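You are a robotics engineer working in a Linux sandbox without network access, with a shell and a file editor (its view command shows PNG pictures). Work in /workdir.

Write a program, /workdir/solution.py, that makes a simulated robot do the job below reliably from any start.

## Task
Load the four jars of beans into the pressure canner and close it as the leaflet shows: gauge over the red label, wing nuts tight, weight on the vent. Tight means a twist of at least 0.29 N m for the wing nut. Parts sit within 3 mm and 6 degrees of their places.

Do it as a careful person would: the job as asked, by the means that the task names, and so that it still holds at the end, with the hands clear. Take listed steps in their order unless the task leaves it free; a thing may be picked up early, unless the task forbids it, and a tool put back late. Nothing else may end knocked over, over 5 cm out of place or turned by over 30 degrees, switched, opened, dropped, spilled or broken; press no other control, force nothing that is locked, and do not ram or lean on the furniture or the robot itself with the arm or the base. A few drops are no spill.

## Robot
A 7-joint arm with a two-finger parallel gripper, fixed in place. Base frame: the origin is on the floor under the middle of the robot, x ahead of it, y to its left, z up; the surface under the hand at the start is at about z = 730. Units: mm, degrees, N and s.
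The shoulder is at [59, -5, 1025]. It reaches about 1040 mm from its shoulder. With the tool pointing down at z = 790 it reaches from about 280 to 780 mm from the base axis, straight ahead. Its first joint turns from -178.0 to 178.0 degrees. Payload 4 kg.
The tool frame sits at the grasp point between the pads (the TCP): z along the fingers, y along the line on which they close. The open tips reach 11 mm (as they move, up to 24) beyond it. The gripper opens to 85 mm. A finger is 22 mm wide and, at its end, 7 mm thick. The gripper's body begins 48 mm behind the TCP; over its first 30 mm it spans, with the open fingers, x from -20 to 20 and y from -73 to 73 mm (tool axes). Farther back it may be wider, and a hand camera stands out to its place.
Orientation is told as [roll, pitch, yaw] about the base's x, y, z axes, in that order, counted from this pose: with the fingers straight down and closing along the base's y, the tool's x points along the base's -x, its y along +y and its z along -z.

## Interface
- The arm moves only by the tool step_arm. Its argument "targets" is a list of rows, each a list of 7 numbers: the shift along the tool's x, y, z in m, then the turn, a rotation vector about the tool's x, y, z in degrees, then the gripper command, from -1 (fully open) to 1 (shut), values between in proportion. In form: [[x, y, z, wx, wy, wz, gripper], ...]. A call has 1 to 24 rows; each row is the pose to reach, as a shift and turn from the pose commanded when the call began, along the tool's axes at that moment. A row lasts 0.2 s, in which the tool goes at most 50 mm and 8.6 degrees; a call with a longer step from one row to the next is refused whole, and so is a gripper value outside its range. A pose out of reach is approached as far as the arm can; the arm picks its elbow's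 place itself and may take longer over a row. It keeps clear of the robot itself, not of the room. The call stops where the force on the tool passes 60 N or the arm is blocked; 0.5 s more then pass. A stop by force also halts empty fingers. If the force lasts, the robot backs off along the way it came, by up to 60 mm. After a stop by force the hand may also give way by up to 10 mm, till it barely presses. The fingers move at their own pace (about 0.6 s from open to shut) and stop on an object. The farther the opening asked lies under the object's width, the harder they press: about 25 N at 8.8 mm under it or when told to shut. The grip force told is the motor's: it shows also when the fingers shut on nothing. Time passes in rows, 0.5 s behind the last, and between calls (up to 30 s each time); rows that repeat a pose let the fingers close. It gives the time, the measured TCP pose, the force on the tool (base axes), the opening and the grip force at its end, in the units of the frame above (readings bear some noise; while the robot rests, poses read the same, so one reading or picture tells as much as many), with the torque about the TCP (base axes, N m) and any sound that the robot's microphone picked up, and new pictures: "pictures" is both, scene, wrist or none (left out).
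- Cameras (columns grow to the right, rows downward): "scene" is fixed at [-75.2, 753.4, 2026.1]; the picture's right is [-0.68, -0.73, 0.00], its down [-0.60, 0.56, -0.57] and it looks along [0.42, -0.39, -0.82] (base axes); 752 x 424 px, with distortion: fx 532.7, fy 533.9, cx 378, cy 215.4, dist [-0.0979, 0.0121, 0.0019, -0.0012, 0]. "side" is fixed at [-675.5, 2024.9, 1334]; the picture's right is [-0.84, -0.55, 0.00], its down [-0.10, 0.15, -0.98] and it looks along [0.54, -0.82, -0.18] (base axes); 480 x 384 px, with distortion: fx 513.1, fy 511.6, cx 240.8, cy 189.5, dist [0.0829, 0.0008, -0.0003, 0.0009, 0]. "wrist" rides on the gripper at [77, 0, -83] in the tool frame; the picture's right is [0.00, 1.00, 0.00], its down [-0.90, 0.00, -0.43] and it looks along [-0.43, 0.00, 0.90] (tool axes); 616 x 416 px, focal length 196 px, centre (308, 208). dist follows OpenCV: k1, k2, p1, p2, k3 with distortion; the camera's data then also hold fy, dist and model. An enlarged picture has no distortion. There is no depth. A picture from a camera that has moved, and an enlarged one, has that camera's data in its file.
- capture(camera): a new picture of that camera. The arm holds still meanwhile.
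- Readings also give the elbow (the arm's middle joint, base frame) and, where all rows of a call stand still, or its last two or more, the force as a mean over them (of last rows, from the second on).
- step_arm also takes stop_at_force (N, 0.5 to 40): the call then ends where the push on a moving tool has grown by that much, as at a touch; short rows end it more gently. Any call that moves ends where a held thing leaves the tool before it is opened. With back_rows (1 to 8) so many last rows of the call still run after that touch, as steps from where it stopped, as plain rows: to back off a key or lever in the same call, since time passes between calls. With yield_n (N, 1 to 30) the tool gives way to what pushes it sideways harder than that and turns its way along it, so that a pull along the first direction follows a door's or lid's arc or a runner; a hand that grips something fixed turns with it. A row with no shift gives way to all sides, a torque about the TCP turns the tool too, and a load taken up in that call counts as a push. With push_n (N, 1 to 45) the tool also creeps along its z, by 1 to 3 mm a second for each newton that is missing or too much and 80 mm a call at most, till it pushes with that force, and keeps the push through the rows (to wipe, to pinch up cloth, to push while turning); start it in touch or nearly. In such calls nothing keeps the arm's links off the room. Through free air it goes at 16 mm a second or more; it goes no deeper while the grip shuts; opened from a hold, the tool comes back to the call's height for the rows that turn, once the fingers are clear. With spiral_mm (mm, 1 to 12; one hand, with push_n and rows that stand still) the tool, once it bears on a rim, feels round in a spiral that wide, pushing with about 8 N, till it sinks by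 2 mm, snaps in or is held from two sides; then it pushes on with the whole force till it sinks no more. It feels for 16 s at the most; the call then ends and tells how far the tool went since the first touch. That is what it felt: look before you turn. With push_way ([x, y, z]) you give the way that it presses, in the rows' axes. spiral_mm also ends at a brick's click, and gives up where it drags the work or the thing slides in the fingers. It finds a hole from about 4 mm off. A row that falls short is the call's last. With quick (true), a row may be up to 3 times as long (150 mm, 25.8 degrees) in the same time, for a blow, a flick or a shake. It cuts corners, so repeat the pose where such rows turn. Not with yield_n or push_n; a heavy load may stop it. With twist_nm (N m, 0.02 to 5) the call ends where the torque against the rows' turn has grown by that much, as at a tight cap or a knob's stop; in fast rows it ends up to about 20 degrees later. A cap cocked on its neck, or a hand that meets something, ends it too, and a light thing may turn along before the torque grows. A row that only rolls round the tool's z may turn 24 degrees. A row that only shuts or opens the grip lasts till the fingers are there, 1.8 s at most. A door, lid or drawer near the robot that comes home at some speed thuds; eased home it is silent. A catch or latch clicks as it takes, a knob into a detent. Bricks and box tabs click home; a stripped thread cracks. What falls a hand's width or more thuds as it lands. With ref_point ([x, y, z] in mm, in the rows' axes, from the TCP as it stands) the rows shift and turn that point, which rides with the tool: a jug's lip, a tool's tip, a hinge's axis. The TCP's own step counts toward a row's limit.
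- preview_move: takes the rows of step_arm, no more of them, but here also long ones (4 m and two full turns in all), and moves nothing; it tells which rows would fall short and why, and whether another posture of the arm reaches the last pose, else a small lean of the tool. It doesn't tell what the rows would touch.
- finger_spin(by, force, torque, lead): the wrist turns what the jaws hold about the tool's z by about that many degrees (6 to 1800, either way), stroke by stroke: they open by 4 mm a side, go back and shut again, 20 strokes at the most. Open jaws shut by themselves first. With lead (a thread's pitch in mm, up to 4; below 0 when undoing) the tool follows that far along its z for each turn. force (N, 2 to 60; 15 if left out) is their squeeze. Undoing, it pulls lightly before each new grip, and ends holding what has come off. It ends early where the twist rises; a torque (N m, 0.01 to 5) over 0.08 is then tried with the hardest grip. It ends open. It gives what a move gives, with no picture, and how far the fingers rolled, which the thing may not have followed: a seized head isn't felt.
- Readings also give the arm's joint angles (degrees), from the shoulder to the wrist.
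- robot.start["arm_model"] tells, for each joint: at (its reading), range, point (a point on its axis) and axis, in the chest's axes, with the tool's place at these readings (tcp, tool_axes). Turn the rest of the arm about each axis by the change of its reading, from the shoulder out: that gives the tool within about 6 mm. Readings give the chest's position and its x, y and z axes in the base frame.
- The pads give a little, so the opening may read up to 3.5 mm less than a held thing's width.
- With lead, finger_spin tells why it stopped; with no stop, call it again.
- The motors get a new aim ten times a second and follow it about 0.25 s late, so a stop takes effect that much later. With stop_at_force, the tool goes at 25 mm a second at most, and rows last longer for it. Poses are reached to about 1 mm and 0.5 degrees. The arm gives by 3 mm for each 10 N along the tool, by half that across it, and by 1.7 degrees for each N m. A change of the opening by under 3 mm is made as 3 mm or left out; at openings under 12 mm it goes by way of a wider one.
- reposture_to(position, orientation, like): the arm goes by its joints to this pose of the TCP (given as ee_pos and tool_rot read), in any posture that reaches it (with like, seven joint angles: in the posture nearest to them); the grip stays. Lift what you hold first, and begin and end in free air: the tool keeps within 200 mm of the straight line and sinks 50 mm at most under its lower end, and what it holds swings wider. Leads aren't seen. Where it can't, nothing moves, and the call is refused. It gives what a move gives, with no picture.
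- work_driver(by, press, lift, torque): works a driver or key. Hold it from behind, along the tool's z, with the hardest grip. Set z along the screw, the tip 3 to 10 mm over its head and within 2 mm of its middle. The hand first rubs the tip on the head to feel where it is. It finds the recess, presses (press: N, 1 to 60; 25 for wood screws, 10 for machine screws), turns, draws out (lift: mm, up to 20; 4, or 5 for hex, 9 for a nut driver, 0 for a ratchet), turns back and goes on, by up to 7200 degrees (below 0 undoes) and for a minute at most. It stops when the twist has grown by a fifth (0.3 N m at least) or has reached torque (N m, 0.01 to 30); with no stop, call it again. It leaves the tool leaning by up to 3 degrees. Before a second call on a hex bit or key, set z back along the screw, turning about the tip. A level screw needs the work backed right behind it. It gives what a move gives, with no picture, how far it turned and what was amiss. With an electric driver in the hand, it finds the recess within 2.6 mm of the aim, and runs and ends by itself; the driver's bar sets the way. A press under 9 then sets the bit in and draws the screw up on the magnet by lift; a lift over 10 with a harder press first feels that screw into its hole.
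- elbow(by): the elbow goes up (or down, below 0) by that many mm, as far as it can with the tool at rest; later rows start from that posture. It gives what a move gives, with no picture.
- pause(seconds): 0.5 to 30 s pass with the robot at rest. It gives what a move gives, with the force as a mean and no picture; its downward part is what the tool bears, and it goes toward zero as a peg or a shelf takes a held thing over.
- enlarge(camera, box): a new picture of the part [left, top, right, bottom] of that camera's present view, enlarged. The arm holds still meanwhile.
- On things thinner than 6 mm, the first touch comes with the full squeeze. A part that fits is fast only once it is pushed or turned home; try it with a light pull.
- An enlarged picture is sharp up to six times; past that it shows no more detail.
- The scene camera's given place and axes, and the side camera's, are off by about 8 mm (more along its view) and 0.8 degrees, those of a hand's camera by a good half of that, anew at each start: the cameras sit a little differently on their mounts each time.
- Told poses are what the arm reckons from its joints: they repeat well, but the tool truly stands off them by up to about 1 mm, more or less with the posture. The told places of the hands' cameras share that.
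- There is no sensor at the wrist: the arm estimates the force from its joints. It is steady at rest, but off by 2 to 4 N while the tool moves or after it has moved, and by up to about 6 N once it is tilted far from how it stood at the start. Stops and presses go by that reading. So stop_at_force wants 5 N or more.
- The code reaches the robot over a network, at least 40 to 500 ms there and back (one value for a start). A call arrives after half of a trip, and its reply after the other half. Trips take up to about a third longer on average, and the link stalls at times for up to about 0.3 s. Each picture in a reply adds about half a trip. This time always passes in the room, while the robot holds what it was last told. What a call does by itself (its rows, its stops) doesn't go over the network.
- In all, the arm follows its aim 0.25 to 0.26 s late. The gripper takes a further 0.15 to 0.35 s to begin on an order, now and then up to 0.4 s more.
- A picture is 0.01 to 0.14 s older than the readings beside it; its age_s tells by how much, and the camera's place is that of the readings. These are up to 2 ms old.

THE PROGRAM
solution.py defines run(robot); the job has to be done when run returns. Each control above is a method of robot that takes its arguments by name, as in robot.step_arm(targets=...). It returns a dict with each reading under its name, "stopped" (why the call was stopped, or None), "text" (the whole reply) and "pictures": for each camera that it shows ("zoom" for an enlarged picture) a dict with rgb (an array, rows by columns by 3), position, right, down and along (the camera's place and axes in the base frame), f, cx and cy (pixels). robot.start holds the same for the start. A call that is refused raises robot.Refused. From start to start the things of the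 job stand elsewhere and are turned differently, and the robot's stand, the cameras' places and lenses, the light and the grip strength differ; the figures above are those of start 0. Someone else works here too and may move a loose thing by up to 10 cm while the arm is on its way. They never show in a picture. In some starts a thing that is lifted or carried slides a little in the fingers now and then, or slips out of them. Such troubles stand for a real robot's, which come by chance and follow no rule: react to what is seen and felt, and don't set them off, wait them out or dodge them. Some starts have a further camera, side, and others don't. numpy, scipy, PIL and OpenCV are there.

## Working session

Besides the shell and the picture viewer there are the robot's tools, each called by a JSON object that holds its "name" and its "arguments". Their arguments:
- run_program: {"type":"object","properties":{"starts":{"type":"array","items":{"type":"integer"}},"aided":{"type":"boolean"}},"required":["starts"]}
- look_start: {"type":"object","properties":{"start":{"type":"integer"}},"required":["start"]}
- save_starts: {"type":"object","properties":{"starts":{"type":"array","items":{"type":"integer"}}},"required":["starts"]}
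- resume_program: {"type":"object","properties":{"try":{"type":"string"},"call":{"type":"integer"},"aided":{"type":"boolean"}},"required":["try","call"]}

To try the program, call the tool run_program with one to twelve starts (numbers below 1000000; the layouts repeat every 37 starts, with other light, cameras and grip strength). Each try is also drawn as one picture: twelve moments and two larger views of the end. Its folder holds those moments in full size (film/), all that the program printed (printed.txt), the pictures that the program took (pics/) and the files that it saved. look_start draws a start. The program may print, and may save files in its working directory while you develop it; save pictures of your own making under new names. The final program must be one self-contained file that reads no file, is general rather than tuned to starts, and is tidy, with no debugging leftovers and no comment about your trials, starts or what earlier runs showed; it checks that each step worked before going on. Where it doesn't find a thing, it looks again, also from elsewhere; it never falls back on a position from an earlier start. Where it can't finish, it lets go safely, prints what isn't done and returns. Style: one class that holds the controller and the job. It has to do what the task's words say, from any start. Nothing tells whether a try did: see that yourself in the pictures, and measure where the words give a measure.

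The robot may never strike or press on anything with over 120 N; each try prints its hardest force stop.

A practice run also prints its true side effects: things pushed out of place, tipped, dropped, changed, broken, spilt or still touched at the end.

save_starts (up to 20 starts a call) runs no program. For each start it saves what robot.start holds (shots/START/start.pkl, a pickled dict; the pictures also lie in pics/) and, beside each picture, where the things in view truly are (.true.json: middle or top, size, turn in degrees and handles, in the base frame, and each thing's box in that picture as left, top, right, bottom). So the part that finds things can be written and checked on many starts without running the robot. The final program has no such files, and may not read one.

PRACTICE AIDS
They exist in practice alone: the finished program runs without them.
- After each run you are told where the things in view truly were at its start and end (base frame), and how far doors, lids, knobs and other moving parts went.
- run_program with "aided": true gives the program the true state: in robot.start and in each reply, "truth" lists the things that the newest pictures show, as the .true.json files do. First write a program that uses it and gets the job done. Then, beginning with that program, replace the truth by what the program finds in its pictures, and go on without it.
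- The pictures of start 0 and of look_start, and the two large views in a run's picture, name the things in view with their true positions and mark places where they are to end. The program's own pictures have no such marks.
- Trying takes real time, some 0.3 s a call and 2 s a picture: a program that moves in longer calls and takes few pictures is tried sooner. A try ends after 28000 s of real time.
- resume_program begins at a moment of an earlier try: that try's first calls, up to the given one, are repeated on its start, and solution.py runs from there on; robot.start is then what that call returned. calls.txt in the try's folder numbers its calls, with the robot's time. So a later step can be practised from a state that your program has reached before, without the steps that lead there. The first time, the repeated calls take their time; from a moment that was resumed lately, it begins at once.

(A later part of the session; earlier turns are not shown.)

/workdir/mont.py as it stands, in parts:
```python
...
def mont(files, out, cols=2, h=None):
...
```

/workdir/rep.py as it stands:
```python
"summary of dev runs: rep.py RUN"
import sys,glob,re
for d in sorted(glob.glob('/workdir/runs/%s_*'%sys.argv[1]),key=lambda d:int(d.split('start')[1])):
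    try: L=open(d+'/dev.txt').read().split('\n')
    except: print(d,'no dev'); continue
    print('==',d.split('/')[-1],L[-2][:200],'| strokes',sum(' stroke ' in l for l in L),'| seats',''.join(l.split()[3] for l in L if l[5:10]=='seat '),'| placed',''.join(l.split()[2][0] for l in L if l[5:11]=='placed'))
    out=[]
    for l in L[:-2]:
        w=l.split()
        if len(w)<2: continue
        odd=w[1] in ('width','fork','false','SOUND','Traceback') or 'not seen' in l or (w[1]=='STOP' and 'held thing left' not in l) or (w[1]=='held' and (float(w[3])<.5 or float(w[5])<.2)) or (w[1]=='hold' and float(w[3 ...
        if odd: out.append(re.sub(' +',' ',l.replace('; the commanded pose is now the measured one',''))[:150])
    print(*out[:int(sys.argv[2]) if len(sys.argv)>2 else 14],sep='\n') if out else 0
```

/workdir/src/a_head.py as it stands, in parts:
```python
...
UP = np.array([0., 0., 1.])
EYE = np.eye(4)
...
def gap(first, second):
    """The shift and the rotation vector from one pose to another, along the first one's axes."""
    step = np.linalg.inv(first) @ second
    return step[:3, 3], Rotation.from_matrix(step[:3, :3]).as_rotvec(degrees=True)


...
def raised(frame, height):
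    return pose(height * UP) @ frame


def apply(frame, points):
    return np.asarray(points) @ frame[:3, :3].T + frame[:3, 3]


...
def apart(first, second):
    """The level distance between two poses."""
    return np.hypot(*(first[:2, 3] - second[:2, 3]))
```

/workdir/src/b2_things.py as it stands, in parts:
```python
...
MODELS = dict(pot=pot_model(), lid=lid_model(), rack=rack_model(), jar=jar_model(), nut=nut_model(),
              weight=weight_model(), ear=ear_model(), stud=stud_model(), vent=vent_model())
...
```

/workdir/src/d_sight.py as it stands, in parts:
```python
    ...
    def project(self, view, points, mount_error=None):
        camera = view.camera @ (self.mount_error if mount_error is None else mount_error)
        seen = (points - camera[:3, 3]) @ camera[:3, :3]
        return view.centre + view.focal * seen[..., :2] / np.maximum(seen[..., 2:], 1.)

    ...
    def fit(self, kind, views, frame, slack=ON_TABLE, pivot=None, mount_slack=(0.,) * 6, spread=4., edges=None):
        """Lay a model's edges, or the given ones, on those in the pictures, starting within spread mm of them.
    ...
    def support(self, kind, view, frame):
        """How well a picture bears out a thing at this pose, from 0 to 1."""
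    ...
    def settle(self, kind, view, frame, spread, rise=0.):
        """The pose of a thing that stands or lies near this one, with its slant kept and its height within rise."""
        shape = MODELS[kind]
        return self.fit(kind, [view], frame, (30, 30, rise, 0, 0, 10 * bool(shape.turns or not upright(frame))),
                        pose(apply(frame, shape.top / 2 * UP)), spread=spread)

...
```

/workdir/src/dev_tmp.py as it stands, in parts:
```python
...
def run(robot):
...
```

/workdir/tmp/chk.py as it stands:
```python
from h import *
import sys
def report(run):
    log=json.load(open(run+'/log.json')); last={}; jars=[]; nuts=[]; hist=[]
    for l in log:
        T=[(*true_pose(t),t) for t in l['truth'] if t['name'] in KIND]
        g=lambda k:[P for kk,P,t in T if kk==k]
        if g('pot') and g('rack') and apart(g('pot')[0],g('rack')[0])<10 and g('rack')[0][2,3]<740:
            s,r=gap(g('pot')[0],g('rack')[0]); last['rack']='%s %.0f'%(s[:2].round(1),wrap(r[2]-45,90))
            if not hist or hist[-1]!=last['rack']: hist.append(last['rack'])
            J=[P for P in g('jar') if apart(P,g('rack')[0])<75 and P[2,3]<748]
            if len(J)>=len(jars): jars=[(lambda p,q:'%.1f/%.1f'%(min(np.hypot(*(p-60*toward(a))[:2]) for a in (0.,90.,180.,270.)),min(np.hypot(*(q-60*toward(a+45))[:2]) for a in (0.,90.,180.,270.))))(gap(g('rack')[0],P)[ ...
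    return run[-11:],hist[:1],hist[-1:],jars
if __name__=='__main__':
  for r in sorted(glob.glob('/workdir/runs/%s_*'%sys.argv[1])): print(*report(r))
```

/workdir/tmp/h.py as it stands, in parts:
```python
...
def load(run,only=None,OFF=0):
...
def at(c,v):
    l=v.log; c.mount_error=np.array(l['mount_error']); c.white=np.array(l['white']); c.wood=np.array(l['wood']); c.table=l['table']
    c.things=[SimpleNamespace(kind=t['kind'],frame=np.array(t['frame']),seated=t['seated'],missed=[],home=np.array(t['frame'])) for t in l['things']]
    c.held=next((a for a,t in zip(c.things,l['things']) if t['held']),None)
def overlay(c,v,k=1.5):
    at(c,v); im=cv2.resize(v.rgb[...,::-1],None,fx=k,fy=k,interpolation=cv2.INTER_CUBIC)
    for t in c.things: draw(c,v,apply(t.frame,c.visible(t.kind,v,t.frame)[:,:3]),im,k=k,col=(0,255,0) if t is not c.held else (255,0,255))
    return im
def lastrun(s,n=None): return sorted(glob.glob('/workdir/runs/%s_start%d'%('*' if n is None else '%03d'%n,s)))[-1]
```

```bash
cd /workdir; python3 rep.py 047 6; cd tmp; python3 chk.py 047; cd ..; sed -n '/plan lid/,$p' runs/047_start51/dev.txt | cut -c1-170 | head -50; cat tmp/h.py; cat mont.py
```

```text
== 047_start50 DONE | strokes 39 | seats 0000000000 | placed rjjjjlnnnw
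 704 held weight 0.87 was 0.13 11 [ -1.4 0.1 -13.8] [ 0.4 0.6 -0. ] true[ 0.3 1. -1.2] tilt 0/1
== 047_start51 FAILED  606 Not done: lid on, gauge over the label; wing nuts tight; weight on the vent. Cause: the canner could not be measured | strokes 0 | seats 000000123456789101112 | placed rrrrjjjjjjjjj
 139 MISHAP the jar slipped out of the fingers [422.4 300. 865.8] stopped in row 11: the held thing left the tool
 198 LOST jar
 371 MISHAP the lid slipped out of the fingers [ 615.2 -238.5 831.2] stopped in row 10: the held thing left the tool
 522 MISHAP the lid would not go onto its seat [564.2 61. 960.9] None
 536 canner not seen
 541 canner not seen
== 047_start52 DONE | strokes 39 | seats 0000000000 | placed rjjjjjlnnnw
== 047_start53 DONE | strokes 39 | seats 0000000000 | placed rjjjjlnnnw
 392 false stop [ 0.1 0.1 0. 0.1 -0. -0. ] [-1.0, -1.6, 0.7]
== 047_start54 DONE | strokes 39 | seats 0000000000 | placed rrjjjjlnnnw
== 047_start55 DONE | strokes 39 | seats 0000000000 | placed rjjjjlnnnw
 235 DRAW [-59.7 -6.1 0. ] 754.1316314950726
 236 DRAWN 696.1132511517866 [2.7, -0.1, 0.2] None
047_start50 ['[-0.7 -1. ] 0'] ['[-0.7 -1. ] 0'] ['1.0/1.5', '1.4/0.8', '1.0/1.4', '1.5/0.8']
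047_start51 ['[ 1.  -0.8] 0'] ['[-0.   0.1] 0'] ['1.2/1.1', '1.8/1.7', '1.8/1.8', '1.6/1.5']
047_start52 ['[-0.7 -0.4] 0'] ['[0.  0.3] 0'] ['0.0/0.3', '0.0/0.3', '1.0/1.2', '1.0/1.2']
047_start53 ['[-0.2 -0.7] 0'] ['[-1.  -1.4] 0'] ['1.6/2.5', '1.7/1.4', '0.6/1.1', '0.9/2.2']
047_start54 ['[-0.7 -0.8] -0'] ['[0.6 0.7] -0'] ['1.8/0.9', '0.8/1.0', '1.1/0.8', '1.3/0.4']
047_start55 ['[ 0. -0.] 0'] ['[0.  1.1] 0'] ['1.4/1.8', '1.4/1.8', '1.0/1.9', '1.5/0.3']
 355 plan lid 2.9 -90 [0. 0. 0.] [ 613.  -241.8  729.5] [1.3, 31.1, -10.2, 73.4, 10.8, 86.6, 28.9]
 368   measure lid 0.75 [0.6 0.3 0. ] [0. 0. 0.] true[-1.8 -1.1  0.5] tilt 0/0
 370   hold lid 0.74 [ 0.1 -0.   0.2] [ 0.  0. -0.] true[-1.9 -1.1  0.2] tilt 0/0
 371   STOP 536.8 stopped in row 10: the held thing left the tool; the commanded pose is now the measured one
 371 MISHAP the lid slipped out of the fingers [ 615.2 -238.5  831.2] stopped in row 10: the held thing left the tool; the commanded pose is now the measured one
 381 plan lid 2.9 -90 [0. 0. 0.] [ 614.8 -241.2  729.5] [-18.3, 19.9, 7.8, 76.4, -3.7, 63.9, 2.9]
 394   measure lid 0.75 [0.8 0.2 0. ] [0. 0. 0.] true[-1.8 -0.5  0.5] tilt 0/0
 396   hold lid 0.76 [1.1 0.1 0.1] [0. 0. 0.] true[-1.9 -1.5  0.3] tilt 0/0
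 398 held lid 0.92 was 0.87 0 [ 0.   0.1 -0. ] [ 0.  0. -0.] true[-1.6 -1.1  1. ] tilt 0/0
 403 canner [ 0.7 -5.9  0. ] 0.7
 407 held lid 0.75 was 0.75 0 [-0.1  0.1 -0.3] [ 0.  -0.2  0. ] true[-1.1 -0.8  0.3] tilt 0/0
 411 held lid 0.76 was 0.76 0 [-0.1  0.1 -0.1] [ 0.  -0.1  0. ] true[-0.9 -0.7  0.7] tilt 0/0
 415 held lid 0.76 was 0.75 0 [ 0.   0.1 -0.1] [ 0.  -0.1  0. ] true[-0.9 -1.3  0.1] tilt 0/0
 415 seat lid 0 [-0.1 -0.1 22. ] [ 0.   0.1 -0.1] [1.0, -0.4, -3.7]
 418 held lid 0.75 was 0.73 0 [-0.1  0.1 -0.2] [ 0.1 -0.2  0. ] true[-1.4 -1.4  0.9] tilt 0/0
 422 held lid 0.76 was 0.76 0 [ 0.   0.1 -0.1] [-0.  -0.1 -0. ] true[-1.6 -1.   0.3] tilt 0/0
 422 seat lid 1 [ 0.5  0.5 22.1] [0.  0.  0.2] [0.8, 0.6, -6.8]
 425 held lid 0.77 was 0.75 0 [ 0.   0.1 -0.1] [-0.  -0.1 -0. ] true[-1.  -1.6  1. ] tilt 0/0
 429 held lid 0.79 was 0.78 0 [-0.   0.1 -0.1] [-0.1 -0.1  0. ] true[-1.8 -1.5  0.3] tilt 0/0
 429 seat lid 2 [ 0.2 -0.9 22.3] [ 0.  -0.1 -0.3] [2.2, 0.9, -6.5]
 432 held lid 0.76 was 0.75 0 [-0.1  0.1 -0.2] [-0.  -0.1  0. ] true[-0.9 -0.8  0.9] tilt 0/0
 436 held lid 0.76 was 0.75 0 [ 0.   0.1 -0.1] [-0.1 -0.  -0. ] true[-1.  -1.3  0.2] tilt 0/0
 436 seat lid 3 [ 1.4 -0.1 22.2] [ 0.  -0.1  0.2] [1.1, -0.3, -5.9]
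 439 held lid 0.79 was 0.76 0 [ 0.   0.1 -0.1] [-0.1 -0.   0. ] true[-1.1 -0.7  0.8] tilt 0/0
 443 held lid 0.78 was 0.75 0 [ 0.   0.1 -0.1] [-0.1 -0.  -0. ] true[-0.8 -1.4  0.4] tilt 0/0
 443 seat lid 4 [-0.9 -0.2 22.1] [ 0.  -0.1  0.2] [0.7, -1.0, -5.0]
 449 canner [-1.   0.4  0. ] -0.3
 453 held lid 0.78 was 0.75 0 [-0.1  0.1 -0.3] [-0.  -0.1 -0. ] true[-1.7 -1.3  0.5] tilt 0/0
 457 held lid 0.78 was 0.73 0 [-0.1  0.1 -0.3] [-0.  -0.1  0. ] true[-0.9 -1.2  1.1] tilt 0/0
 461 held lid 0.78 was 0.73 0 [ 0.   0.1 -0.1] [ 0.  -0.2  0. ] true[-1.5 -0.7  0.4] tilt 0/0
 461 seat lid 5 [ 0.5 -0.4 22.5] [0.2 0.1 0.1] [1.8, -0.8, -4.8]
 464 held lid 0.78 was 0.73 0 [ 0.   0.1 -0.2] [ 0.  -0.2  0. ] true[-0.9 -0.7  0.1] tilt 0/0
 468 held lid 0.75 was 0.67 0 [-0.1  0.1 -0.3] [-0.1 -0.2  0.1] true[-1.2 -0.9  0.3] tilt 0/0
 468 seat lid 6 [ 0.3  1.6 22.2] [ 0.  -0.1 -0.2] [0.7, -1.4, -4.5]
 471 held lid 0.78 was 0.72 0 [-0.   0.1 -0.2] [-0.1 -0.1  0.1] true[-1.  -1.1  1. ] tilt 0/0
 475 held lid 0.77 was 0.75 0 [-0.1  0.1 -0.3] [-0.  -0.1  0. ] true[-1.3 -1.6  0.4] tilt 0/0
 475 seat lid 7 [ 0.  -1.6 22.3] [ 0.  -0.1 -0.2] [1.6, -0.3, -2.9]
 478 held lid 0.76 was 0.74 0 [-0.1  0.1 -0.3] [-0.1 -0.1  0. ] true[-1.7 -1.2  0.7] tilt 0/0
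 482 held lid 0.76 was 0.73 0 [-0.   0.1 -0.2] [-0. -0.  0.] true[-0.9 -1.1  0.4] tilt 0/0
 482 seat lid 8 [ 0.5  1.7 21.9] [0.  0.3 0.4] [2.5, 1.2, -5.3]
 485 held lid 0.78 was 0.73 0 [-0.1  0.1 -0.3] [-0.  -0.1  0. ] true[-1.8 -1.   0.9] tilt 0/0
 489 held lid 0.75 was 0.71 0 [-0.1  0.1 -0.3] [-0.  -0.1  0.1] true[-1.  -1.5  0.5] tilt 0/0
 489 seat lid 9 [-1.1  0.6 22.1] [0.  0.1 0.5] [0.8, -0.8, -3.8]
 495 canner [0.7 0.8 0. ] -0.5
 499 held lid 0.78 was 0.73 0 [-0.1  0.1 -0.4] [-0.  -0.1  0.1] true[-1.8 -1.6  0.6] tilt 0/0
 503 held lid 0.78 was 0.72 0 [-0.2  0.1 -0.3] [ 0.  -0.2  0. ] true[-1.3 -0.8  0.4] tilt 0/0
 507 held lid 0.78 was 0.69 0 [ 0.   0.1 -0.2] [-0.1 -0.1  0. ] true[-1.  -1.7  0. ] tilt 0/0
 507 seat lid 10 [ 0.1  0.1 22.3] [ 0.1  0.  -0. ] [1.1, -1.1, -3.8]
 510 held lid 0.78 was 0.71 0 [ 0.   0.1 -0.3] [-0.1 -0.2  0. ] true[-1.6 -1.7  0.7] tilt 0/0
 514 held lid 0.78 was 0.72 0 [-0.1  0.1 -0.2] [-0.  -0.2  0. ] true[-1.3 -1.7  0.1] tilt 0/0
"offline harness"
import sys, json, glob, pickle, os, numpy as np, cv2
sys.path.insert(0,'/workdir')
from mont import mont
SRC=''.join(open('/workdir/src/'+f).read() for f in ('a_head.py','b_models.py','b2_things.py','c_arm.py','d_sight.py','e_job.py') if os.path.exists('/workdir/src/'+f))
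exec(SRC)
np.set_printoptions(precision=2, suppress=True, linewidth=200)
KIND = {'canner pot': 'pot', 'canner lid': 'lid', 'jar rack': 'rack', 'bean jar': 'jar', 'wing nut': 'nut', 'vent weight': 'weight'}
def true_pose(t):
    k = KIND[t['name']]; c = np.array([*t['centre'][:2], t['foot_top_z'][0]]); y = t['yaw']
    if k == 'pot': y += 90; c -= 17 * toward(y)
    if k == 'lid': y += 90; c -= 16.5 * toward(y)
    if k == 'rack': y += 45
    return k, pose(c, y)
def pic(f):
    d=json.load(open(f.replace('.png','.json'))); d['rgb']=cv2.imread(f)[...,::-1].copy(); return d
class Rob: pass
def load(run,only=None,OFF=0):
    s=int(run.rstrip('/').split('start')[-1]); r=Rob()
    r.start=pickle.load(open(f'/workdir/shots/{s%37}/start.pkl','rb'))
    c=Canner(r); log=json.load(open(run+'/log.json')); c.mount=np.array(log[0].get('mount',c.mount))
    files=[f for f in sorted(glob.glob(run+'/pics/*.png'),key=lambda f:int(os.path.basename(f).split('_')[0])) if not os.path.basename(f).startswith('000')]
    V=[];T=[]
    if 'pic' in log[0]: files=[files[len(files)-log[-1]['total']+l['pic']-1] for l in log]
    elif 'call' in log[0]:
        calls=[l.split() for l in open(run+'/calls.txt') if l[0].isdigit()]
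        P=[int(w[0]) for w in calls if w[-1] in ('capture','enlarge')]
        off=OFF
        P=P[len(P)-len(files):]
        byn=dict(zip(P,files)); files=[byn[l['call']+off] for l in log]
    for f,l in zip(files,log):
        if only and not only(l): continue
        v=c.make_view(pic(f),l['opening']); v.tag=l['tag']; v.file=f; v.truth=[true_pose(t) for t in l['truth'] if t['name'] in KIND]; v.log=l; V.append(v)
        for k,P in v.truth:
            if not any(k==kk and apart(P,Q)<3 for kk,Q in T): T.append((k,P))
    return c,V,T
RUNS=sorted(glob.glob('/workdir/runs/01[45]_start*'))
def draw(c,v,pts,im=None,col=(0,255,0),k=2):
    im=cv2.resize(v.rgb[...,::-1],None,fx=k,fy=k,interpolation=cv2.INTER_CUBIC) if im is None else im
    for u in (c.project(v,pts)+.5)*k-.5:
        if abs(u).max()<5000: cv2.circle(im,tuple(int(round(a)) for a in u),1,col,-1)
    return im
def ortho(c,v,frame,z,half,res):
    t=np.arange(-half,half,res)+res/2; X,Y=np.meshgrid(t,-t)
    uv=c.project(v,apply(frame,np.stack([X,Y,z+0*X],-1))).astype(np.float32)
    return cv2.remap(v.rgb[...,::-1],uv[...,0],uv[...,1],cv2.INTER_CUBIC)
def at(c,v):
    l=v.log; c.mount_error=np.array(l['mount_error']); c.white=np.array(l['white']); c.wood=np.array(l['wood']); c.table=l['table']
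    c.things=[SimpleNamespace(kind=t['kind'],frame=np.array(t['frame']),seated=t['seated'],missed=[],home=np.array(t['frame'])) for t in l['things']]
    c.held=next((a for a,t in zip(c.things,l['things']) if t['held']),None)
def overlay(c,v,k=1.5):
    at(c,v); im=cv2.resize(v.rgb[...,::-1],None,fx=k,fy=k,interpolation=cv2.INTER_CUBIC)
    for t in c.things: draw(c,v,apply(t.frame,c.visible(t.kind,v,t.frame)[:,:3]),im,k=k,col=(0,255,0) if t is not c.held else (255,0,255))
    return im
def lastrun(s,n=None): return sorted(glob.glob('/workdir/runs/%s_start%d'%('*' if n is None else '%03d'%n,s)))[-1]
import sys, cv2, numpy as np
def mont(files, out, cols=2, h=None):
    ims=[cv2.imread(f) if isinstance(f,str) else f for f in files]
    if h: ims=[cv2.resize(i,(int(i.shape[1]*h/i.shape[0]),h),interpolation=cv2.INTER_AREA if h<i.shape[0] else cv2.INTER_CUBIC) for i in ims]
    H=max(i.shape[0] for i in ims); W=max(i.shape[1] for i in ims)
    rows=(len(ims)+cols-1)//cols
    M=np.zeros((rows*H,cols*W,3),np.uint8)
    for k,i in enumerate(ims):
        M[k//cols*H:k//cols*H+i.shape[0],k%cols*W:k%cols*W+i.shape[1]]=i
    cv2.imwrite(out,M)
if __name__=='__main__':
    mont(sys.argv[4:],sys.argv[1],int(sys.argv[2]),int(sys.argv[3]))
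```

```bash
cd /workdir; sed -n '/^ 514/,$p' runs/047_start51/dev.txt | cut -c1-170 | head -24; sed -n '1,30p' runs/047_start51/dev.txt | cut -c1-150; cd tmp; cat > t30.py <<'E'
from h import *
c,V,T=load(lastrun(51,47))
ims=[]
for v in V:
    if 'find_canner' in v.tag or ('watch_canner' in v.tag and v.log['call']>355):
        print(v.log['call'],v.tag[:60],v.camera[:3,3],[t['frame'][0][3].__round__(1) for t in v.log['things'] if t['kind']=='pot'],[t['frame'][1][3].__round__(1) for t in v.log['things'] if t['kind']=='pot'])
        if v.log['call']<410 : ims.append(overlay(c,v,1.2))
print([P[:3,3] for k,P in T if k=='pot'],c.mount_error,c.table)
mont(ims[:6],'a.png',2)
E
python3 t30.py | head -40
```

```text
 514 held lid 0.78 was 0.72 0 [-0.1  0.1 -0.2] [-0.  -0.2  0. ] true[-1.3 -1.7  0.1] tilt 0/0
 514 seat lid 11 [ 1.3 -0.8 22.1] [ 0.1 -0.1 -0. ] [0.6, -0.9, -5.0]
 517 held lid 0.77 was 0.73 0 [-0.1  0.1 -0.3] [-0.  -0.2  0. ] true[-1.3 -1.4  0.7] tilt 0/0
 521 held lid 0.77 was 0.75 0 [ 0.   0.1 -0.2] [-0.  -0.1 -0. ] true[-1.6 -1.1  0.2] tilt 0/0
 521 seat lid 12 [-1.2 -1.2 22.4] [ 0.1  0.  -0. ] [1.5, 0.1, -4.4]
 522 MISHAP the lid would not go onto its seat [564.2  61.  960.9] None
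 523 held lid 0.76 was 0.73 0 [-0.1  0.1 -0.3] [-0.  -0.2  0. ] true[-1.7 -1.1  0.6] tilt 0/0
 528 held lid 0.92 was 0.88 0 [-0.   0.1 -0.1] [-0.1  0.  -0. ] true[-1.4 -1.3  0.7] tilt 0/0
 531 down [ 0.4 -0.2  0.5] [ 0.  -0.1 -0. ] true[-2.1 -0.2 29.9] tilt 0/0
 534 plan lid 2.9 -90 [0. 0. 0.] [ 616.5 -239.9  729.5] [-15.9, 43.9, 19.0, 50.3, -12.8, 87.2, -68.4]
 536 canner not seen
 539 canner [-1.1  2.4  0. ] -0.3
 541 canner not seen
 545 canner [-2.2  1.7  0. ] -0.2
 548 canner not seen
 552 canner [-2.  2.  0.] -0.3
 552 MISHAP the canner could not be measured [ 370.3  353.1 1118.2] None
 552 plan lid 2.9 -90 [0. 0. 0.] [ 616.5 -239.9  729.5] [40.8, 22.5, -13.1, 65.3, 5.0, 92.9, -28.8]
 555 canner not seen
 559 canner [-1.9  1.7  0. ] -0.4
 562 canner not seen
 566 canner [-2.1  1.8  0. ] -0.3
 569 canner not seen
 573 canner [-2.5  1.6  0. ] -0.1
  45 posture [64.5, 11.6, -43.1, 91.1, 11.2, 59.8, -9.6]
  53 posture [-6.6, 10.4, 53.5, 93.0, -12.9, 60.7, 12.5]
  54 plan rack 0.5 60 [ 3.5 -2.   0. ] [663.5 355.3 729.5] [-58.4, 3.0, -8.2, 98.1, 0.1, 58.5, -0.1]
  65   measure rack 0.82 [-0.5  0.1  0. ] [0. 0. 0.] true[-0.2 -0.7  0.5] tilt 0/0
  67   hold rack 0.82 [-0.3 -0.2  0.1] [ 0.  0. -0.] true[ 0.1 -1.7  0.4] tilt 0/0
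  69 held rack 0.97 was 0.82 0 [-0.  0.  0.] [0.2 0.  0. ] true[ 0.5 -0.8  0.8] tilt 0/0
  73 canner [-0.6 -3.5  0. ] 0.2
  76 held rack 0.9 was 0.88 0 [ 0.1 -0.  -0. ] [-0.   0.1 -0. ] true[ 0.7 -1.   0.4] tilt 0/0
  80 held rack 0.85 was 0.81 0 [ 0.2  0.2 -0.1] [-0.2  0.2  0. ] true[-0.1 -1.1  0.5] tilt 0/0
  85 held rack 0.92 was 0.74 0 [ 0.  -0.2  0.1] [0.1 0.2 0. ] true[ 0.5 -1.2  0.3] tilt 0/0
  85 seat rack 0 [0.7 0.  0.2] [ 0.   0.1 -0.1] [0.8, -0.8, -0.5]
  88   measure rack 0.85 [1.2 0.5 0. ] [ 0.   0.  -0.1] true[-0.2 -1.2  0.5] tilt 0/0
  88   low [1.2 0.5 0. ] [ 0.   0.  -0.1]
  90   canner True true[ 0.  -0.8 -0. ] tilt 0/0
  91   measure rack 0.85 [2.5 0.6 0. ] [ 0.   0.  -0.1] true[-1.1 -0.2  0.5] tilt 0/0
  91 placed rack [2.5 0.6 0. ] [ 0.   0.  -0.1]
  95   hold rack 0.82 [-1.8 -0.5  0.4] [ 0.  0. -0.] true[ 0.4 -1.2  0.1] tilt 0/0
 100   measure rack 0.85 [-0.   0.1  0. ] [ 0.   0.  -0.1] true[-0.  -0.7  0.5] tilt 0/0
 100   low [-0.   0.1  0. ] [ 0.   0.  -0.1]
 102   canner True true[ 0.3 -1.  -0. ] tilt 0/0
 103   measure rack 0.85 [1.4 0.2 0. ] [ 0.  0. -0.] true[-0.9 -0.   0.5] tilt 0/0
 103 placed rack [1.4 0.2 0. ] [ 0.  0. -0.]
 107   hold rack 0.83 [-1.9 -0.5 -0.2] [0. 0. 0.] true[-0.2 -1.1  0.6] tilt 0/0
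 112   measure rack 0.87 [0.6 0.1 0. ] [0. 0. 0.] true[-0.2 -0.6  0.5] tilt 0/0
 112   low [0.6 0.1 0. ] [0. 0. 0.]
 114   canner True true[ 0.3 -1.  -0. ] tilt 0/0
 115   measure rack 0.85 [1.5 0.5 0. ] [0.  0.  0.1] true[-1.1 -0.2  0.5] tilt 0/0
 115 placed rack [1.5 0.5 0. ] [0.  0.  0.1]
 119   hold rack 0.82 [-1.7 -0.3  0. ] [ 0.  0. -0.] true[ 0.2 -1.2  0.4] tilt 0/0
 124   measure rack 0.85 [0.9 0.2 0. ] [ 0.   0.  -0.3] true[-0.5 -0.4  0.5] tilt 0/0
72 find_canner seat_held place bring persist [ 430.7  383.8 1207.6] [565.0] [68.7]
73 close_up confirm find_canner seat_held place [ 430.9  384.  1207.6] [565.0] [68.7]
358 close_up watch_canner aim fetch bring [ 561.3   -8.2 1059.7] [565.4] [68.3]
384 close_up watch_canner aim fetch bring [ 563.1   -7.1 1059.9] [565.7] [69.1]
402 find_canner seat_held place bring persist [ 525.5 -274.  1203.1] [566.1] [69.2]
403 close_up confirm find_canner seat_held place [ 525.6 -274.1 1202.8] [566.1] [69.2]
448 find_canner seat_held place bring persist [ 523.3 -279.8 1202.7] [566.5] [63.2]
449 close_up confirm find_canner seat_held place [ 523.4 -279.6 1202.7] [566.5] [63.2]
494 find_canner seat_held place bring persist [ 439.7  384.5 1203.5] [566.5] [63.2]
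495 close_up confirm find_canner seat_held place [ 439.8  384.3 1203.3] [566.5] [63.2]
536 close_up watch_canner aim fetch bring [ 563.7  -13.5 1059.4] [566.5] [63.2]
538 find_canner aim fetch bring persist [ 522.3 -280.8 1202.5] [566.5] [63.2]
539 close_up confirm find_canner aim fetch [ 522.6 -280.7 1202. ] [566.5] [63.2]
541 close_up watch_canner aim fetch bring [ 561.3  -12.4 1058.2] [566.5] [63.2]
544 find_canner aim fetch bring persist [ 441.5  384.9 1202.8] [566.5] [63.2]
545 close_up confirm find_canner aim fetch [ 441.7  384.7 1202.4] [566.5] [63.2]
548 close_up watch_canner aim fetch bring [ 563.5  -13.6 1059.4] [566.5] [63.2]
551 find_canner aim fetch bring persist [ 440.7  384.7 1201.2] [566.5] [63.2]
552 close_up confirm find_canner aim fetch [ 441.   384.5 1200.9] [566.5] [63.2]
555 close_up watch_canner aim fetch bring [ 564.1  -13.1 1059.8] [566.5] [63.2]
558 find_canner aim fetch bring persist [ 441.   384.4 1202.4] [566.5] [63.2]
559 close_up confirm find_canner aim fetch [ 441.2  384.3 1202. ] [566.5] [63.2]
562 close_up watch_canner aim fetch bring [ 563.3  -12.9 1060. ] [566.5] [63.2]
565 find_canner aim fetch bring persist [ 440.6  384.6 1202.2] [566.5] [63.2]
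566 close_up confirm find_canner aim fetch [ 440.9  384.4 1201.9] [566.5] [63.2]
569 close_up watch_canner aim fetch bring [ 563.1  -12.6 1060.3] [566.5] [63.2]
572 find_canner aim fetch bring persist [ 440.5  384.4 1203.1] [566.5] [63.2]
573 close_up confirm find_canner aim fetch [ 440.4  384.3 1203.1] [566.5] [63.2]
576 close_up watch_canner aim fetch bring [ 562.5  -13.2 1059.3] [566.5] [63.2]
579 find_canner aim fetch bring persist [ 441.5  383.6 1203. ] [566.5] [63.2]
580 close_up confirm find_canner aim fetch [ 441.8  383.4 1202.5] [566.5] [63.2]
583 close_up watch_canner aim fetch bring [ 562.5  -13.5 1060. ] [566.5] [63.2]
585 find_canner aim fetch bring persist [ 523.7 -279.5 1203.1] [566.5] [63.2]
586 close_up confirm find_canner aim fetch [ 524.  -279.4 1202.8] [566.5] [63.2]
588 close_up watch_canner aim fetch bring [ 562.   -13.4 1057.9] [566.5] [63.2]
590 find_canner aim fetch bring persist [ 522.7 -280.2 1202.5] [566.5] [63.2]
591 close_up confirm find_canner aim fetch [ 522.8 -280.1 1202.3] [566.5] [63.2]
593 close_up watch_canner aim fetch bring [ 562.7  -13.6 1059.1] [566.5] [63.2]
595 find_canner aim fetch bring persist [ 522.4 -280.2 1200.3] [566.5] [63.2]
596 close_up confirm find_canner aim fetch [ 522.6 -280.1 1200.4] [566.5] [63.2]
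```

View /workdir/tmp/a.png

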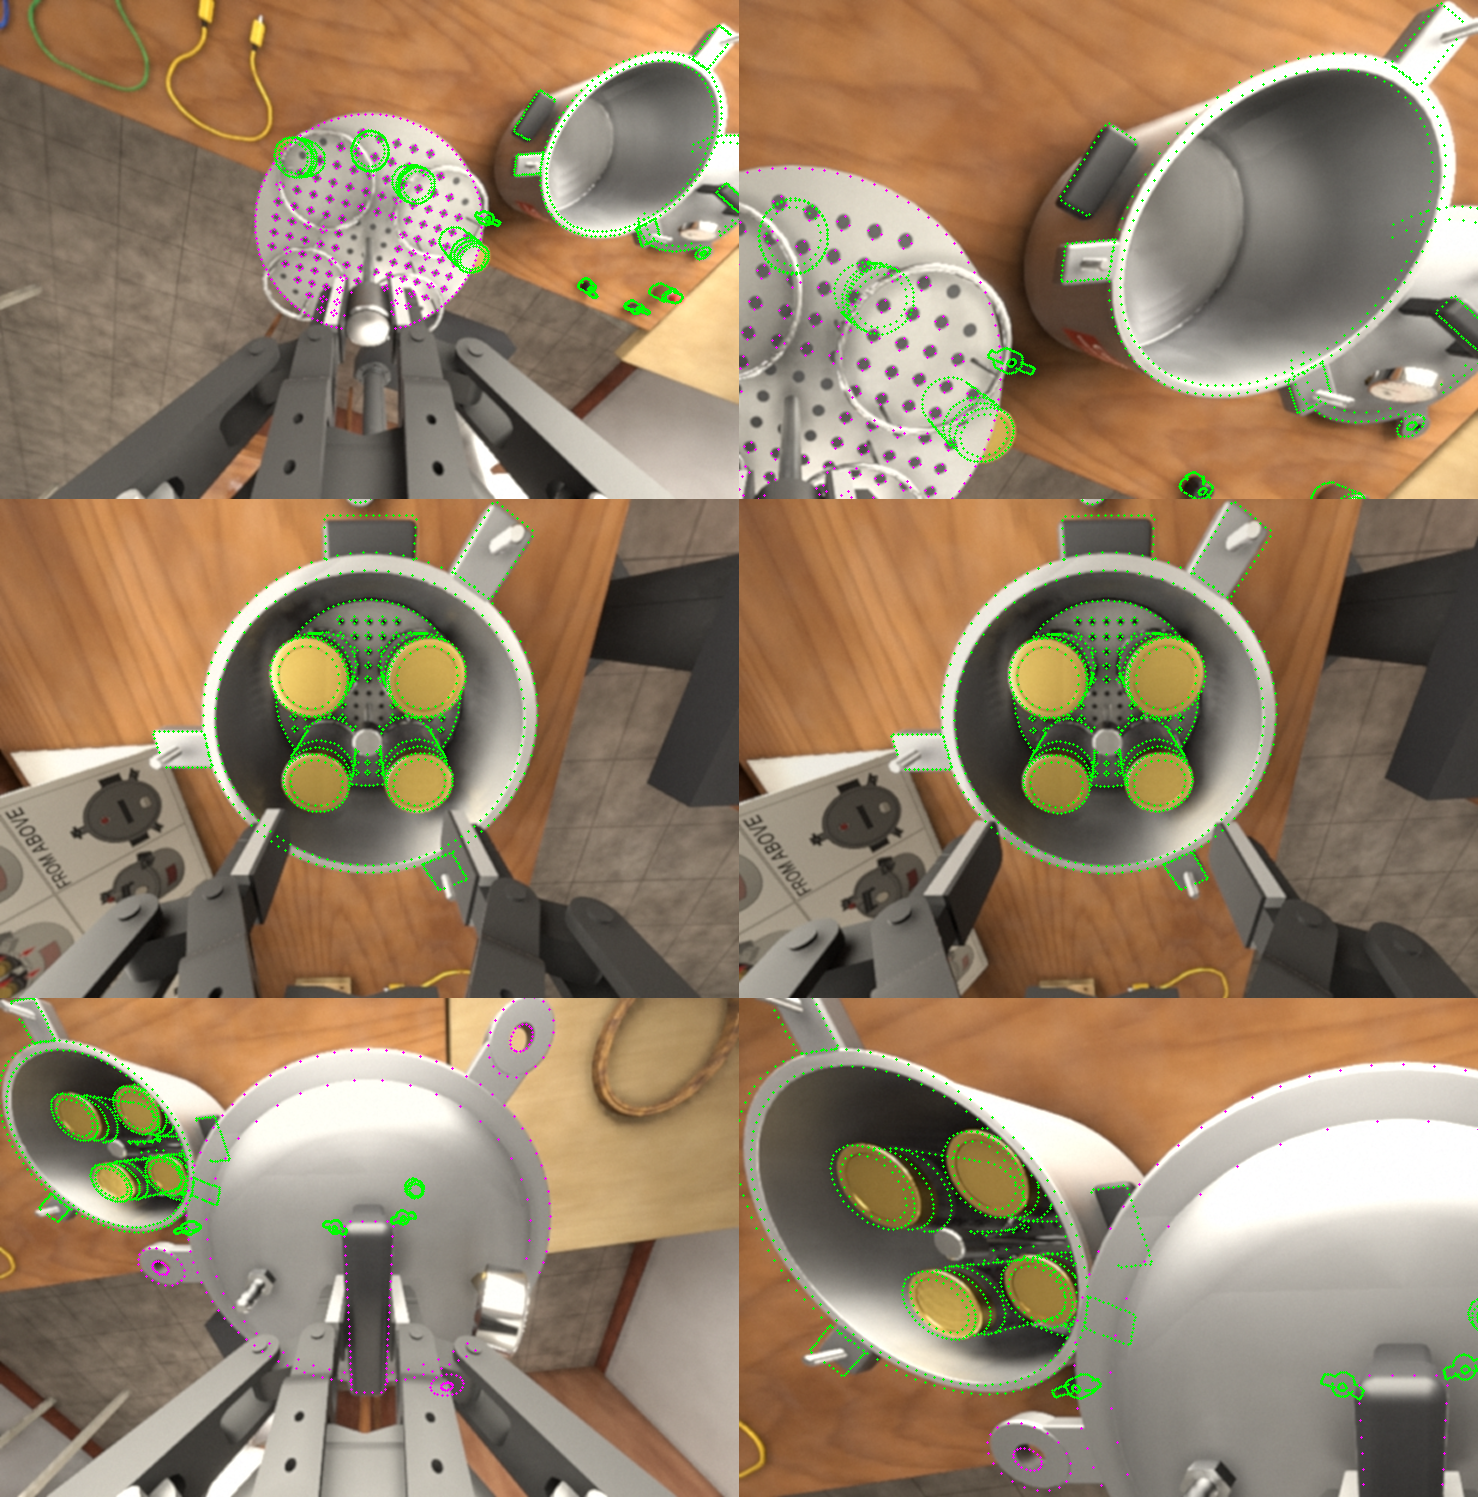

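```bash
cd /workdir; grep -h "^ *[0-9]* canner \[" runs/0[34]*/dev.txt | sed 's/.*\[//; s/\].*//' | awk '{d=sqrt($1*$1+$2*$2); h[int(d)]++} END{for(k in h) print k, h[k]}' | sort -n | tr '\n' ';'; echo; cd tmp; cat > t31.py <<'E'
from h import *
from multiprocessing import Pool
def me(M): s,r=gap(EYE,M); return np.r_[s,r]
def f(run):
    c,V,T=load(run,lambda l:('calibrate' in l['tag'] or 'confirm find_canner' in l['tag'] or 'watch_canner' in l['tag']) and not any(t['kind']=='lid' and t['seated'] for t in l['things']))
    cal=[v for v in V if 'calibrate' in v.tag][-5:]; side=[v for v in V if 'find_canner' in v.tag][:2]; top=[v for v in V if 'watch_canner' in v.tag]
    at(c,top[0]); pot=c.things[0].frame; M0=c.mount_error; c.things=c.things[:1]
    out=[run[-11:],me(M0)]
    for views in (cal+side, cal+side+top[:6]):
        c.mount_error=M0
        for i in range(2): P=c.fit('pot',views,pot,(30,30,.5,0,0,10),mount_slack=(5,5,5,.5,.5,.5))
        out.append(me(c.mount_error)-me(M0))
    return out
if __name__=='__main__':
  for o in Pool(4).map(f,sorted(glob.glob('/workdir/runs/04[237]_*'))): print(*o)
E
nproc; time python3 t31.py
```

```text
0 16;1 34;2 27;3 8;4 5;5 1;
2
042_start10 [ 0.37  3.07 -2.11  0.17  0.   -0.28] [-0.99 -1.37  0.44 -0.18  0.24 -0.38] [-1.   -1.6   0.51 -0.21  0.24 -0.39]
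042_start16 [ 1.84 -4.56  7.32  0.07 -0.34  0.09] [ 0.25 -0.89  0.31 -0.11  0.02 -0.35] [ 0.28 -0.95  0.19 -0.13  0.02 -0.34]
042_start37 [ 2.92 -1.57 -3.75  0.06  0.08  0.42] [-0.8  -1.94  0.32 -0.27  0.19 -0.2 ] [-0.78 -1.59  0.2  -0.23  0.19 -0.19]
042_start38 [-3.16 -2.1  -0.19  0.64  0.46  0.04] [ 0.04 -1.19  0.41 -0.16  0.04 -0.25] [-0.06 -1.59  0.5  -0.21  0.05 -0.25]
042_start39 [-0.33 -2.85 -1.96  0.11  0.04  0.  ] [ 0.46 -0.43  0.47 -0.01 -0.08  0.04] [ 0.53  0.25  0.68  0.11 -0.09  0.03]
042_start44 [-2.57 -1.18  2.87 -0.31  0.06 -0.45] [-1.16 -1.62 -0.08 -0.28  0.2  -0.01] [-1.16 -1.04 -0.15 -0.21  0.2  -0.  ]
043_start37 [ 2.08 -1.4  -3.63  0.1   0.27  0.23] [ 0.25 -2.39  0.4  -0.35 -0.03 -0.04] [ 0.25 -1.84  0.34 -0.28 -0.02 -0.04]
043_start39 [-0.47 -2.02 -2.14  0.21  0.08  0.01] [ 0.7  -0.68  0.52 -0.06 -0.13  0.04] [ 0.76 -0.61  0.57 -0.04 -0.13  0.02]
043_start40 [ 4.86  6.56 -3.15  0.03  0.13  0.34] [-1.04 -2.39  0.18 -0.35  0.32 -0.63] [-1.33 -3.27  0.58 -0.42  0.34 -0.61]
043_start41 [ 1.29  4.51  3.78  0.11 -0.07 -0.01] [ 3.02 -2.13 -0.07 -0.35 -0.45 -0.31] [ 2.74 -1.87  0.05 -0.29 -0.43 -0.29]
043_start42 [-1.57  5.77 -7.02 -0.37  0.36  0.11] [-1.07 -1.12  0.29 -0.13  0.23 -0.24] [-1.18 -1.42  0.51 -0.16  0.24 -0.24]
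043_start43 [-0.76  5.09 -2.67  0.06 -0.08 -0.01] [ 0.25 -1.19 -0.07 -0.2  -0.01 -0.17] [ 0.13 -0.28 -0.11 -0.07  0.   -0.18]
043_start44 [-2.64 -0.97  2.88 -0.28  0.06 -0.4 ] [-1.16 -1.31 -0.2  -0.24  0.21 -0.  ] [-1.18 -1.24 -0.16 -0.23  0.21 -0.01]
043_start45 [ 0.71  0.96 -3.78  0.05  0.26  0.27] [ 1.02 -0.28 -0.25 -0.07 -0.17 -0.01] [ 0.94 -0.44 -0.44 -0.1  -0.17  0.02]
047_start50 [ 1.51  2.62 -2.38  0.11 -0.34  0.14] [ 0.58 -0.32  0.48  0.01 -0.15  0.24] [ 0.48 -0.12  0.51  0.04 -0.15  0.25]
047_start51 [-1.22  2.24  0.52  0.36  0.16  0.1 ] [ 2.44 -2.01  0.37 -0.28 -0.35 -0.4 ] [ 2.3  -2.56  0.07 -0.39 -0.34 -0.4 ]
047_start52 [-1.51  0.53 -2.54  0.28  0.15 -0.07] [-0.32 -1.35  0.15 -0.19  0.09 -0.18] [-0.48 -0.8   0.02 -0.12  0.11 -0.16]
047_start53 [-1.51  1.7   2.69  0.32  0.1   0.17] [ 0.26  0.63  0.17  0.12  0.02 -0.32] [ 0.15  0.76  0.23  0.15  0.03 -0.32]
047_start54 [ 3.26  2.31 -0.23  0.17  0.06 -0.  ] [ 1.55  0.06  0.57  0.07 -0.31  0.21] [ 1.57 -0.38  0.64  0.02 -0.31  0.21]
047_start55 [ 4.41  0.75 11.16 -0.33  0.26  0.2 ] [-0.76 -0.02  0.05  0.01  0.16 -0.07] [-0.86  0.07  0.23  0.04  0.17 -0.05]
real	0m11.682s
user	0m21.659s
sys	0m1.034s
```

```bash
cd /workdir/tmp; cat > t32.py <<'E'
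from h import *
from multiprocessing import Pool
def me(M): s,r=gap(EYE,M); return np.r_[s,r]
def f(run):
    c,V,T=load(run,lambda l:('calibrate' in l['tag'] or 'confirm find_canner' in l['tag'] or 'watch_canner' in l['tag'] or 'measure grip' in l['tag'] or 'measure place' in l['tag'] or l['tag'].startswith('find_pot')))
    opn=lambda v:not any(t['kind']=='lid' and t['seated'] for t in v.log['things'])
    cal=[v for v in V if 'calibrate' in v.tag][-5:]; side=[v for v in V if 'find_canner' in v.tag and opn(v)][:2]; top=[v for v in V if 'watch_canner' in v.tag and opn(v)]
    at(c,top[0]); pot=c.things[0].frame; M0=c.mount_error
    out={}
    for name,views in dict(old=None,again=cal,side=cal+side,top=cal+top[:1]+top[-1:],both=cal+side+top[:1]+top[-1:]).items():
        at(c,top[0]); c.things=c.things[:1]; P=pot
        if views:
            for i in range(2): P=c.fit('pot',views,P,(30,30,.5,0,0,10),mount_slack=(5,5,5,.5,.5,.5))
        M=c.mount_error; res={}
        for v in side+top+[v for v in V if 'measure' in v.tag]:
            at(c,v); c.mount_error=M
            aim=np.linalg.inv(v.camera)
            if 'measure' in v.tag:
                cand=[(np.linalg.norm(c.project(v,apply(Q,MODELS[k].middle*UP))-[308,208]),i) for i,(k,Q) in enumerate(v.truth) if k!='pot']
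                if not cand or min(cand)[0]>60: continue
                k,Q=v.truth[min(cand)[1]]; cat=('grip' if 'grip' in v.tag else 'place')
            else:
                k='pot'; Q=[Q for kk,Q in v.truth if kk=='pot']
                if not Q: continue
                Q=Q[0]; cat='side' if 'find_c' in v.tag else 'top'
            F=c.settle(k,v,raised(Q,P[2,3]-730),4.)
            if c.support(k,v,F)>.5: res.setdefault(cat,[]).append(apart(F,Q))
        out[name]={k:np.sqrt(np.mean(np.square(x))) for k,x in res.items()}; out[name]['z']=P[2,3]-730
    return run[-11:],out
if __name__=='__main__':
  R=Pool(2).map(f,sorted(glob.glob('/workdir/runs/04[237]_*')))
  for name in R[0][1]:
    print(name)
    for cat in ('grip','place','top','side','z'): x=np.array([o[name].get(cat,np.nan) for r,o in R]); print('  ',cat,np.sqrt(np.nanmean(x**2)).round(2),x.round(1))
E
time python3 t32.py
```

```text
old
   grip 1.67 [1.6 1.1 1.9 0.8 1.5 0.8 2.2 1.9 2.6 2.1 2.  1.6 1.  1.3 1.5 1.7 1.  1.3 1.5 2.4]
   place 1.6 [1.4 1.  1.8 0.7 1.7 1.  2.  2.  2.4 1.8 1.9 1.6 1.  1.2 1.6 1.5 1.  1.3 1.4 2.4]
   top 2.19 [1.4 1.7 2.6 0.7 2.9 2.3 2.6 3.  2.7 1.  2.5 1.4 2.3 2.1 3.1 1.3 2.2 0.6 2.2 2.5]
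   side 3.19 [3.6 2.9 2.8 2.1 3.1 4.2 2.2 3.3 5.3 1.9 3.  2.5 4.  2.9 3.7 2.2 2.9 2.1 3.7 3.2]
   z 0.34 [-0.2 -0.6 -0.  -0.6 -0.3 -0.6 -0.2 -0.   0.2 -0.3 -0.1 -0.1 -0.6  0.3  0.3 -0.5 -0.1 -0.3 -0.2  0.1]
again
   grip 1.73 [1.7 1.  2.  0.9 1.6 0.9 2.3 2.  2.6 2.1 1.8 1.6 1.  1.2 1.6 2.  1.4 1.2 1.6 2.5]
   place 1.64 [1.5 1.  1.9 0.7 1.8 1.1 2.1 2.  2.4 1.7 1.9 1.6 1.1 1.1 1.7 1.7 1.2 1.2 1.4 2.4]
   top 2.23 [1.3 1.7 2.7 0.8 2.9 2.5 2.6 3.  2.8 1.  2.6 1.5 2.5 2.1 3.1 1.4 2.3 0.6 2.2 2.5]
   side 3.07 [2.3 4.4 4.  2.  3.1 4.2 2.2 3.4 nan 2.1 2.3 2.7 3.9 3.1 3.4 2.3 2.7 2.2 3.3 3.1]
   z 0.68 [-0.5 -1.2 -0.1 -1.2 -0.7 -1.2 -0.4 -0.   0.3 -0.8 -0.1 -0.3 -1.1  0.6  0.5 -1.  -0.2 -0.5 -0.4  0.3]
side
   grip 1.52 [1.2 1.  1.1 1.1 1.3 1.5 1.4 1.6 2.  1.4 1.4 2.3 1.2 1.6 1.3 1.4 1.2 1.  1.7 2.6]
   place 1.52 [1.1 0.9 1.3 1.1 1.5 1.4 1.2 1.6 2.2 1.6 1.6 2.1 1.3 1.5 1.5 1.4 0.9 1.  1.6 2.5]
   top 2.07 [1.1 1.5 2.3 0.9 2.7 2.5 2.3 2.9 2.1 0.5 2.3 1.6 2.4 2.3 3.  0.8 2.  0.3 2.1 2.6]
   side 2.14 [1.1 1.2 2.5 1.  2.9 2.6 2.4 3.2 1.8 0.6 2.4 1.4 2.5 2.  3.1 0.7 2.6 0.3 2.1 2.7]
   z 0.66 [-0.7 -1.2 -0.3 -1.1 -1.  -0.5 -0.7 -0.5  0.  -0.4 -0.6 -0.2 -0.4  0.5 -0.4 -1.2 -0.5 -0.5 -0.8  0.1]
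top
   grip 1.49 [1.4 1.1 1.5 0.9 1.8 0.9 1.9 1.7 1.7 1.4 1.1 1.6 1.  1.4 1.3 1.1 1.5 1.4 1.6 2.7]
   place 1.52 [1.3 1.1 1.5 0.8 1.9 1.1 1.8 1.8 2.  1.5 1.3 1.4 1.2 1.3 1.5 1.4 1.2 1.3 1.6 2.6]
   top 2.14 [1.2 1.8 2.5 0.8 3.  2.4 2.6 2.9 2.2 0.7 2.3 1.4 2.4 2.1 3.1 0.9 2.4 0.7 2.2 2.6]
   side 3.11 [1.6 4.7 3.8 2.1 1.4 4.1 2.2 4.1 nan 3.1 2.8 2.6 3.6 2.5 4.2 3.  3.  2.8 2.6 2.7]
   z 0.77 [-0.8 -1.3 -0.3 -1.7 -0.5 -0.9 -0.4 -0.3 -0.2 -0.7 -0.4 -0.3 -1.   0.7  0.2 -1.5 -0.1 -0.5 -0.6  0. ]
both
   grip 1.51 [1.2 1.1 1.2 1.2 1.6 1.4 1.3 1.6 2.  1.5 1.2 2.  1.2 1.5 1.5 1.5 1.  1.1 1.6 2.6]
   place 1.51 [1.1 0.9 1.3 1.1 1.7 1.3 1.3 1.6 2.2 1.6 1.4 1.9 1.3 1.5 1.5 1.5 0.9 1.1 1.6 2.5]
   top 2.06 [1.1 1.5 2.3 0.8 2.9 2.4 2.4 2.9 2.  0.5 2.3 1.5 2.4 2.2 3.  0.7 2.2 0.3 2.1 2.6]
   side 2.14 [1.1 1.3 2.6 1.  3.  2.6 2.4 3.1 1.7 0.5 2.4 1.4 2.5 2.1 3.  0.7 2.6 0.3 2.1 2.7]
   z 0.72 [-0.8 -1.2 -0.2 -1.3 -0.4 -0.3 -0.4 -0.5 -0.5 -0.6 -0.9  0.1 -0.3  0.6 -0.5 -1.3 -0.4 -0.8 -1.1 -0.1]
real	1m29.738s
user	2m54.164s
sys	0m2.457s
```

```bash
cd /workdir; for s in 50 51 52 53 54 55; do echo -n "$s: "; grep -E " low | placed (jar|rack)" runs/047_start$s/dev.txt | sed 's/^ *[0-9]* *//; s/\] .*/]/; s/placed //; s/  */ /g; s/ 0\. \]/]/' | tr '\n' ' ' | sed 's/low/\n   low/g' | awk '{printf "%s |",$0}' | cut -c1-330; echo; done; sed -n '/def calibrate/,/def scan/p;/def watch_canner/,/# ----/p' src/e_job.py | grep -n "#dev"
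```

```text
50:  |   low [ 0.6 -0.2] rack [ 0.7 -0.2]  |   low [-0.4 0.5] jar [ 0.1 -0.3]  |   low [0.7 0.1] jar [ 0.4 -0.1]  |   low [0.3 0.4] jar [-0.3 0.5]  |   low [0.2 0.2] jar [-0.4 0.3]  |

51:  |   low [1.2 0.5] rack [2.5 0.6]  |   low [-0. 0.1] rack [1.4 0.2]  |   low [0.6 0.1] rack [1.5 0.5]  |   low [0.9 0.2] rack [2. 0.4]  |   low [1.2 0.2] jar [2.1 0.2]  |   low [ 0.1 -0.5] jar [ 0.9 -0.4]  |   low [0.2 0.3] jar [ 0.6 -0.2]  |   low [0.8 1.2] jar [1.4 0.3]  |   low [0.8 0.3] jar [ 1.7 -0.2]  |   low [1.1 0.1] jar

52:  |   low [-0.1 0.5] rack [0.3 0.6]  |   low [0. 0. 0.] jar [0.2 0.]  |   low [-1. -0.6] jar [-1.2 -0.8]  |   low [-0.6 -0.6] jar [-0.8 -0.7]  |   low [ 0.2 -0.2] jar [-0.4 -0.4]  |   low [0.3 0.7] jar [0.3 0.6]  |

53:  |   low [ 0.2 -0.3] rack [ 0.8 -0.6]  |   low [-1.2 -0.2] jar [-0.9 -0.2]  |   low [-0.2 -0.5] jar [ 0.1 -0.7]  |   low [0.2 0.7] jar [ 0.4 -0.]  |   low [0.6 0.3] jar [1.3 0.2]  |

54:  |   low [ 0.6 -0.1] rack [ 1.2 -0.5]  |   low [0.1 0.7] rack [0.5 0.4]  |   low [ 0.5 -0.1] jar [ 1.1 -0.2]  |   low [0.2 0.9] jar [0.7 0.2]  |   low [0.1 0.] jar [0.5 0.2]  |   low [0. 0.5] jar [0.1 0.4]  |

55:  |   low [-0.4 -0.1] rack [-0.4 -0.9]  |   low [ 0. -0.2] jar [ 0. -0.1]  |   low [-0.1 -0.5] jar [-0.2 -0.5]  |   low [-0.4 -0.3] jar [-0.6 -0.6]  |   low [0.8 0.3] jar [0.5 0.]  |

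71:                    print("canner", gap(base.frame, frame)[0], round(yaw, 1)) #dev
```

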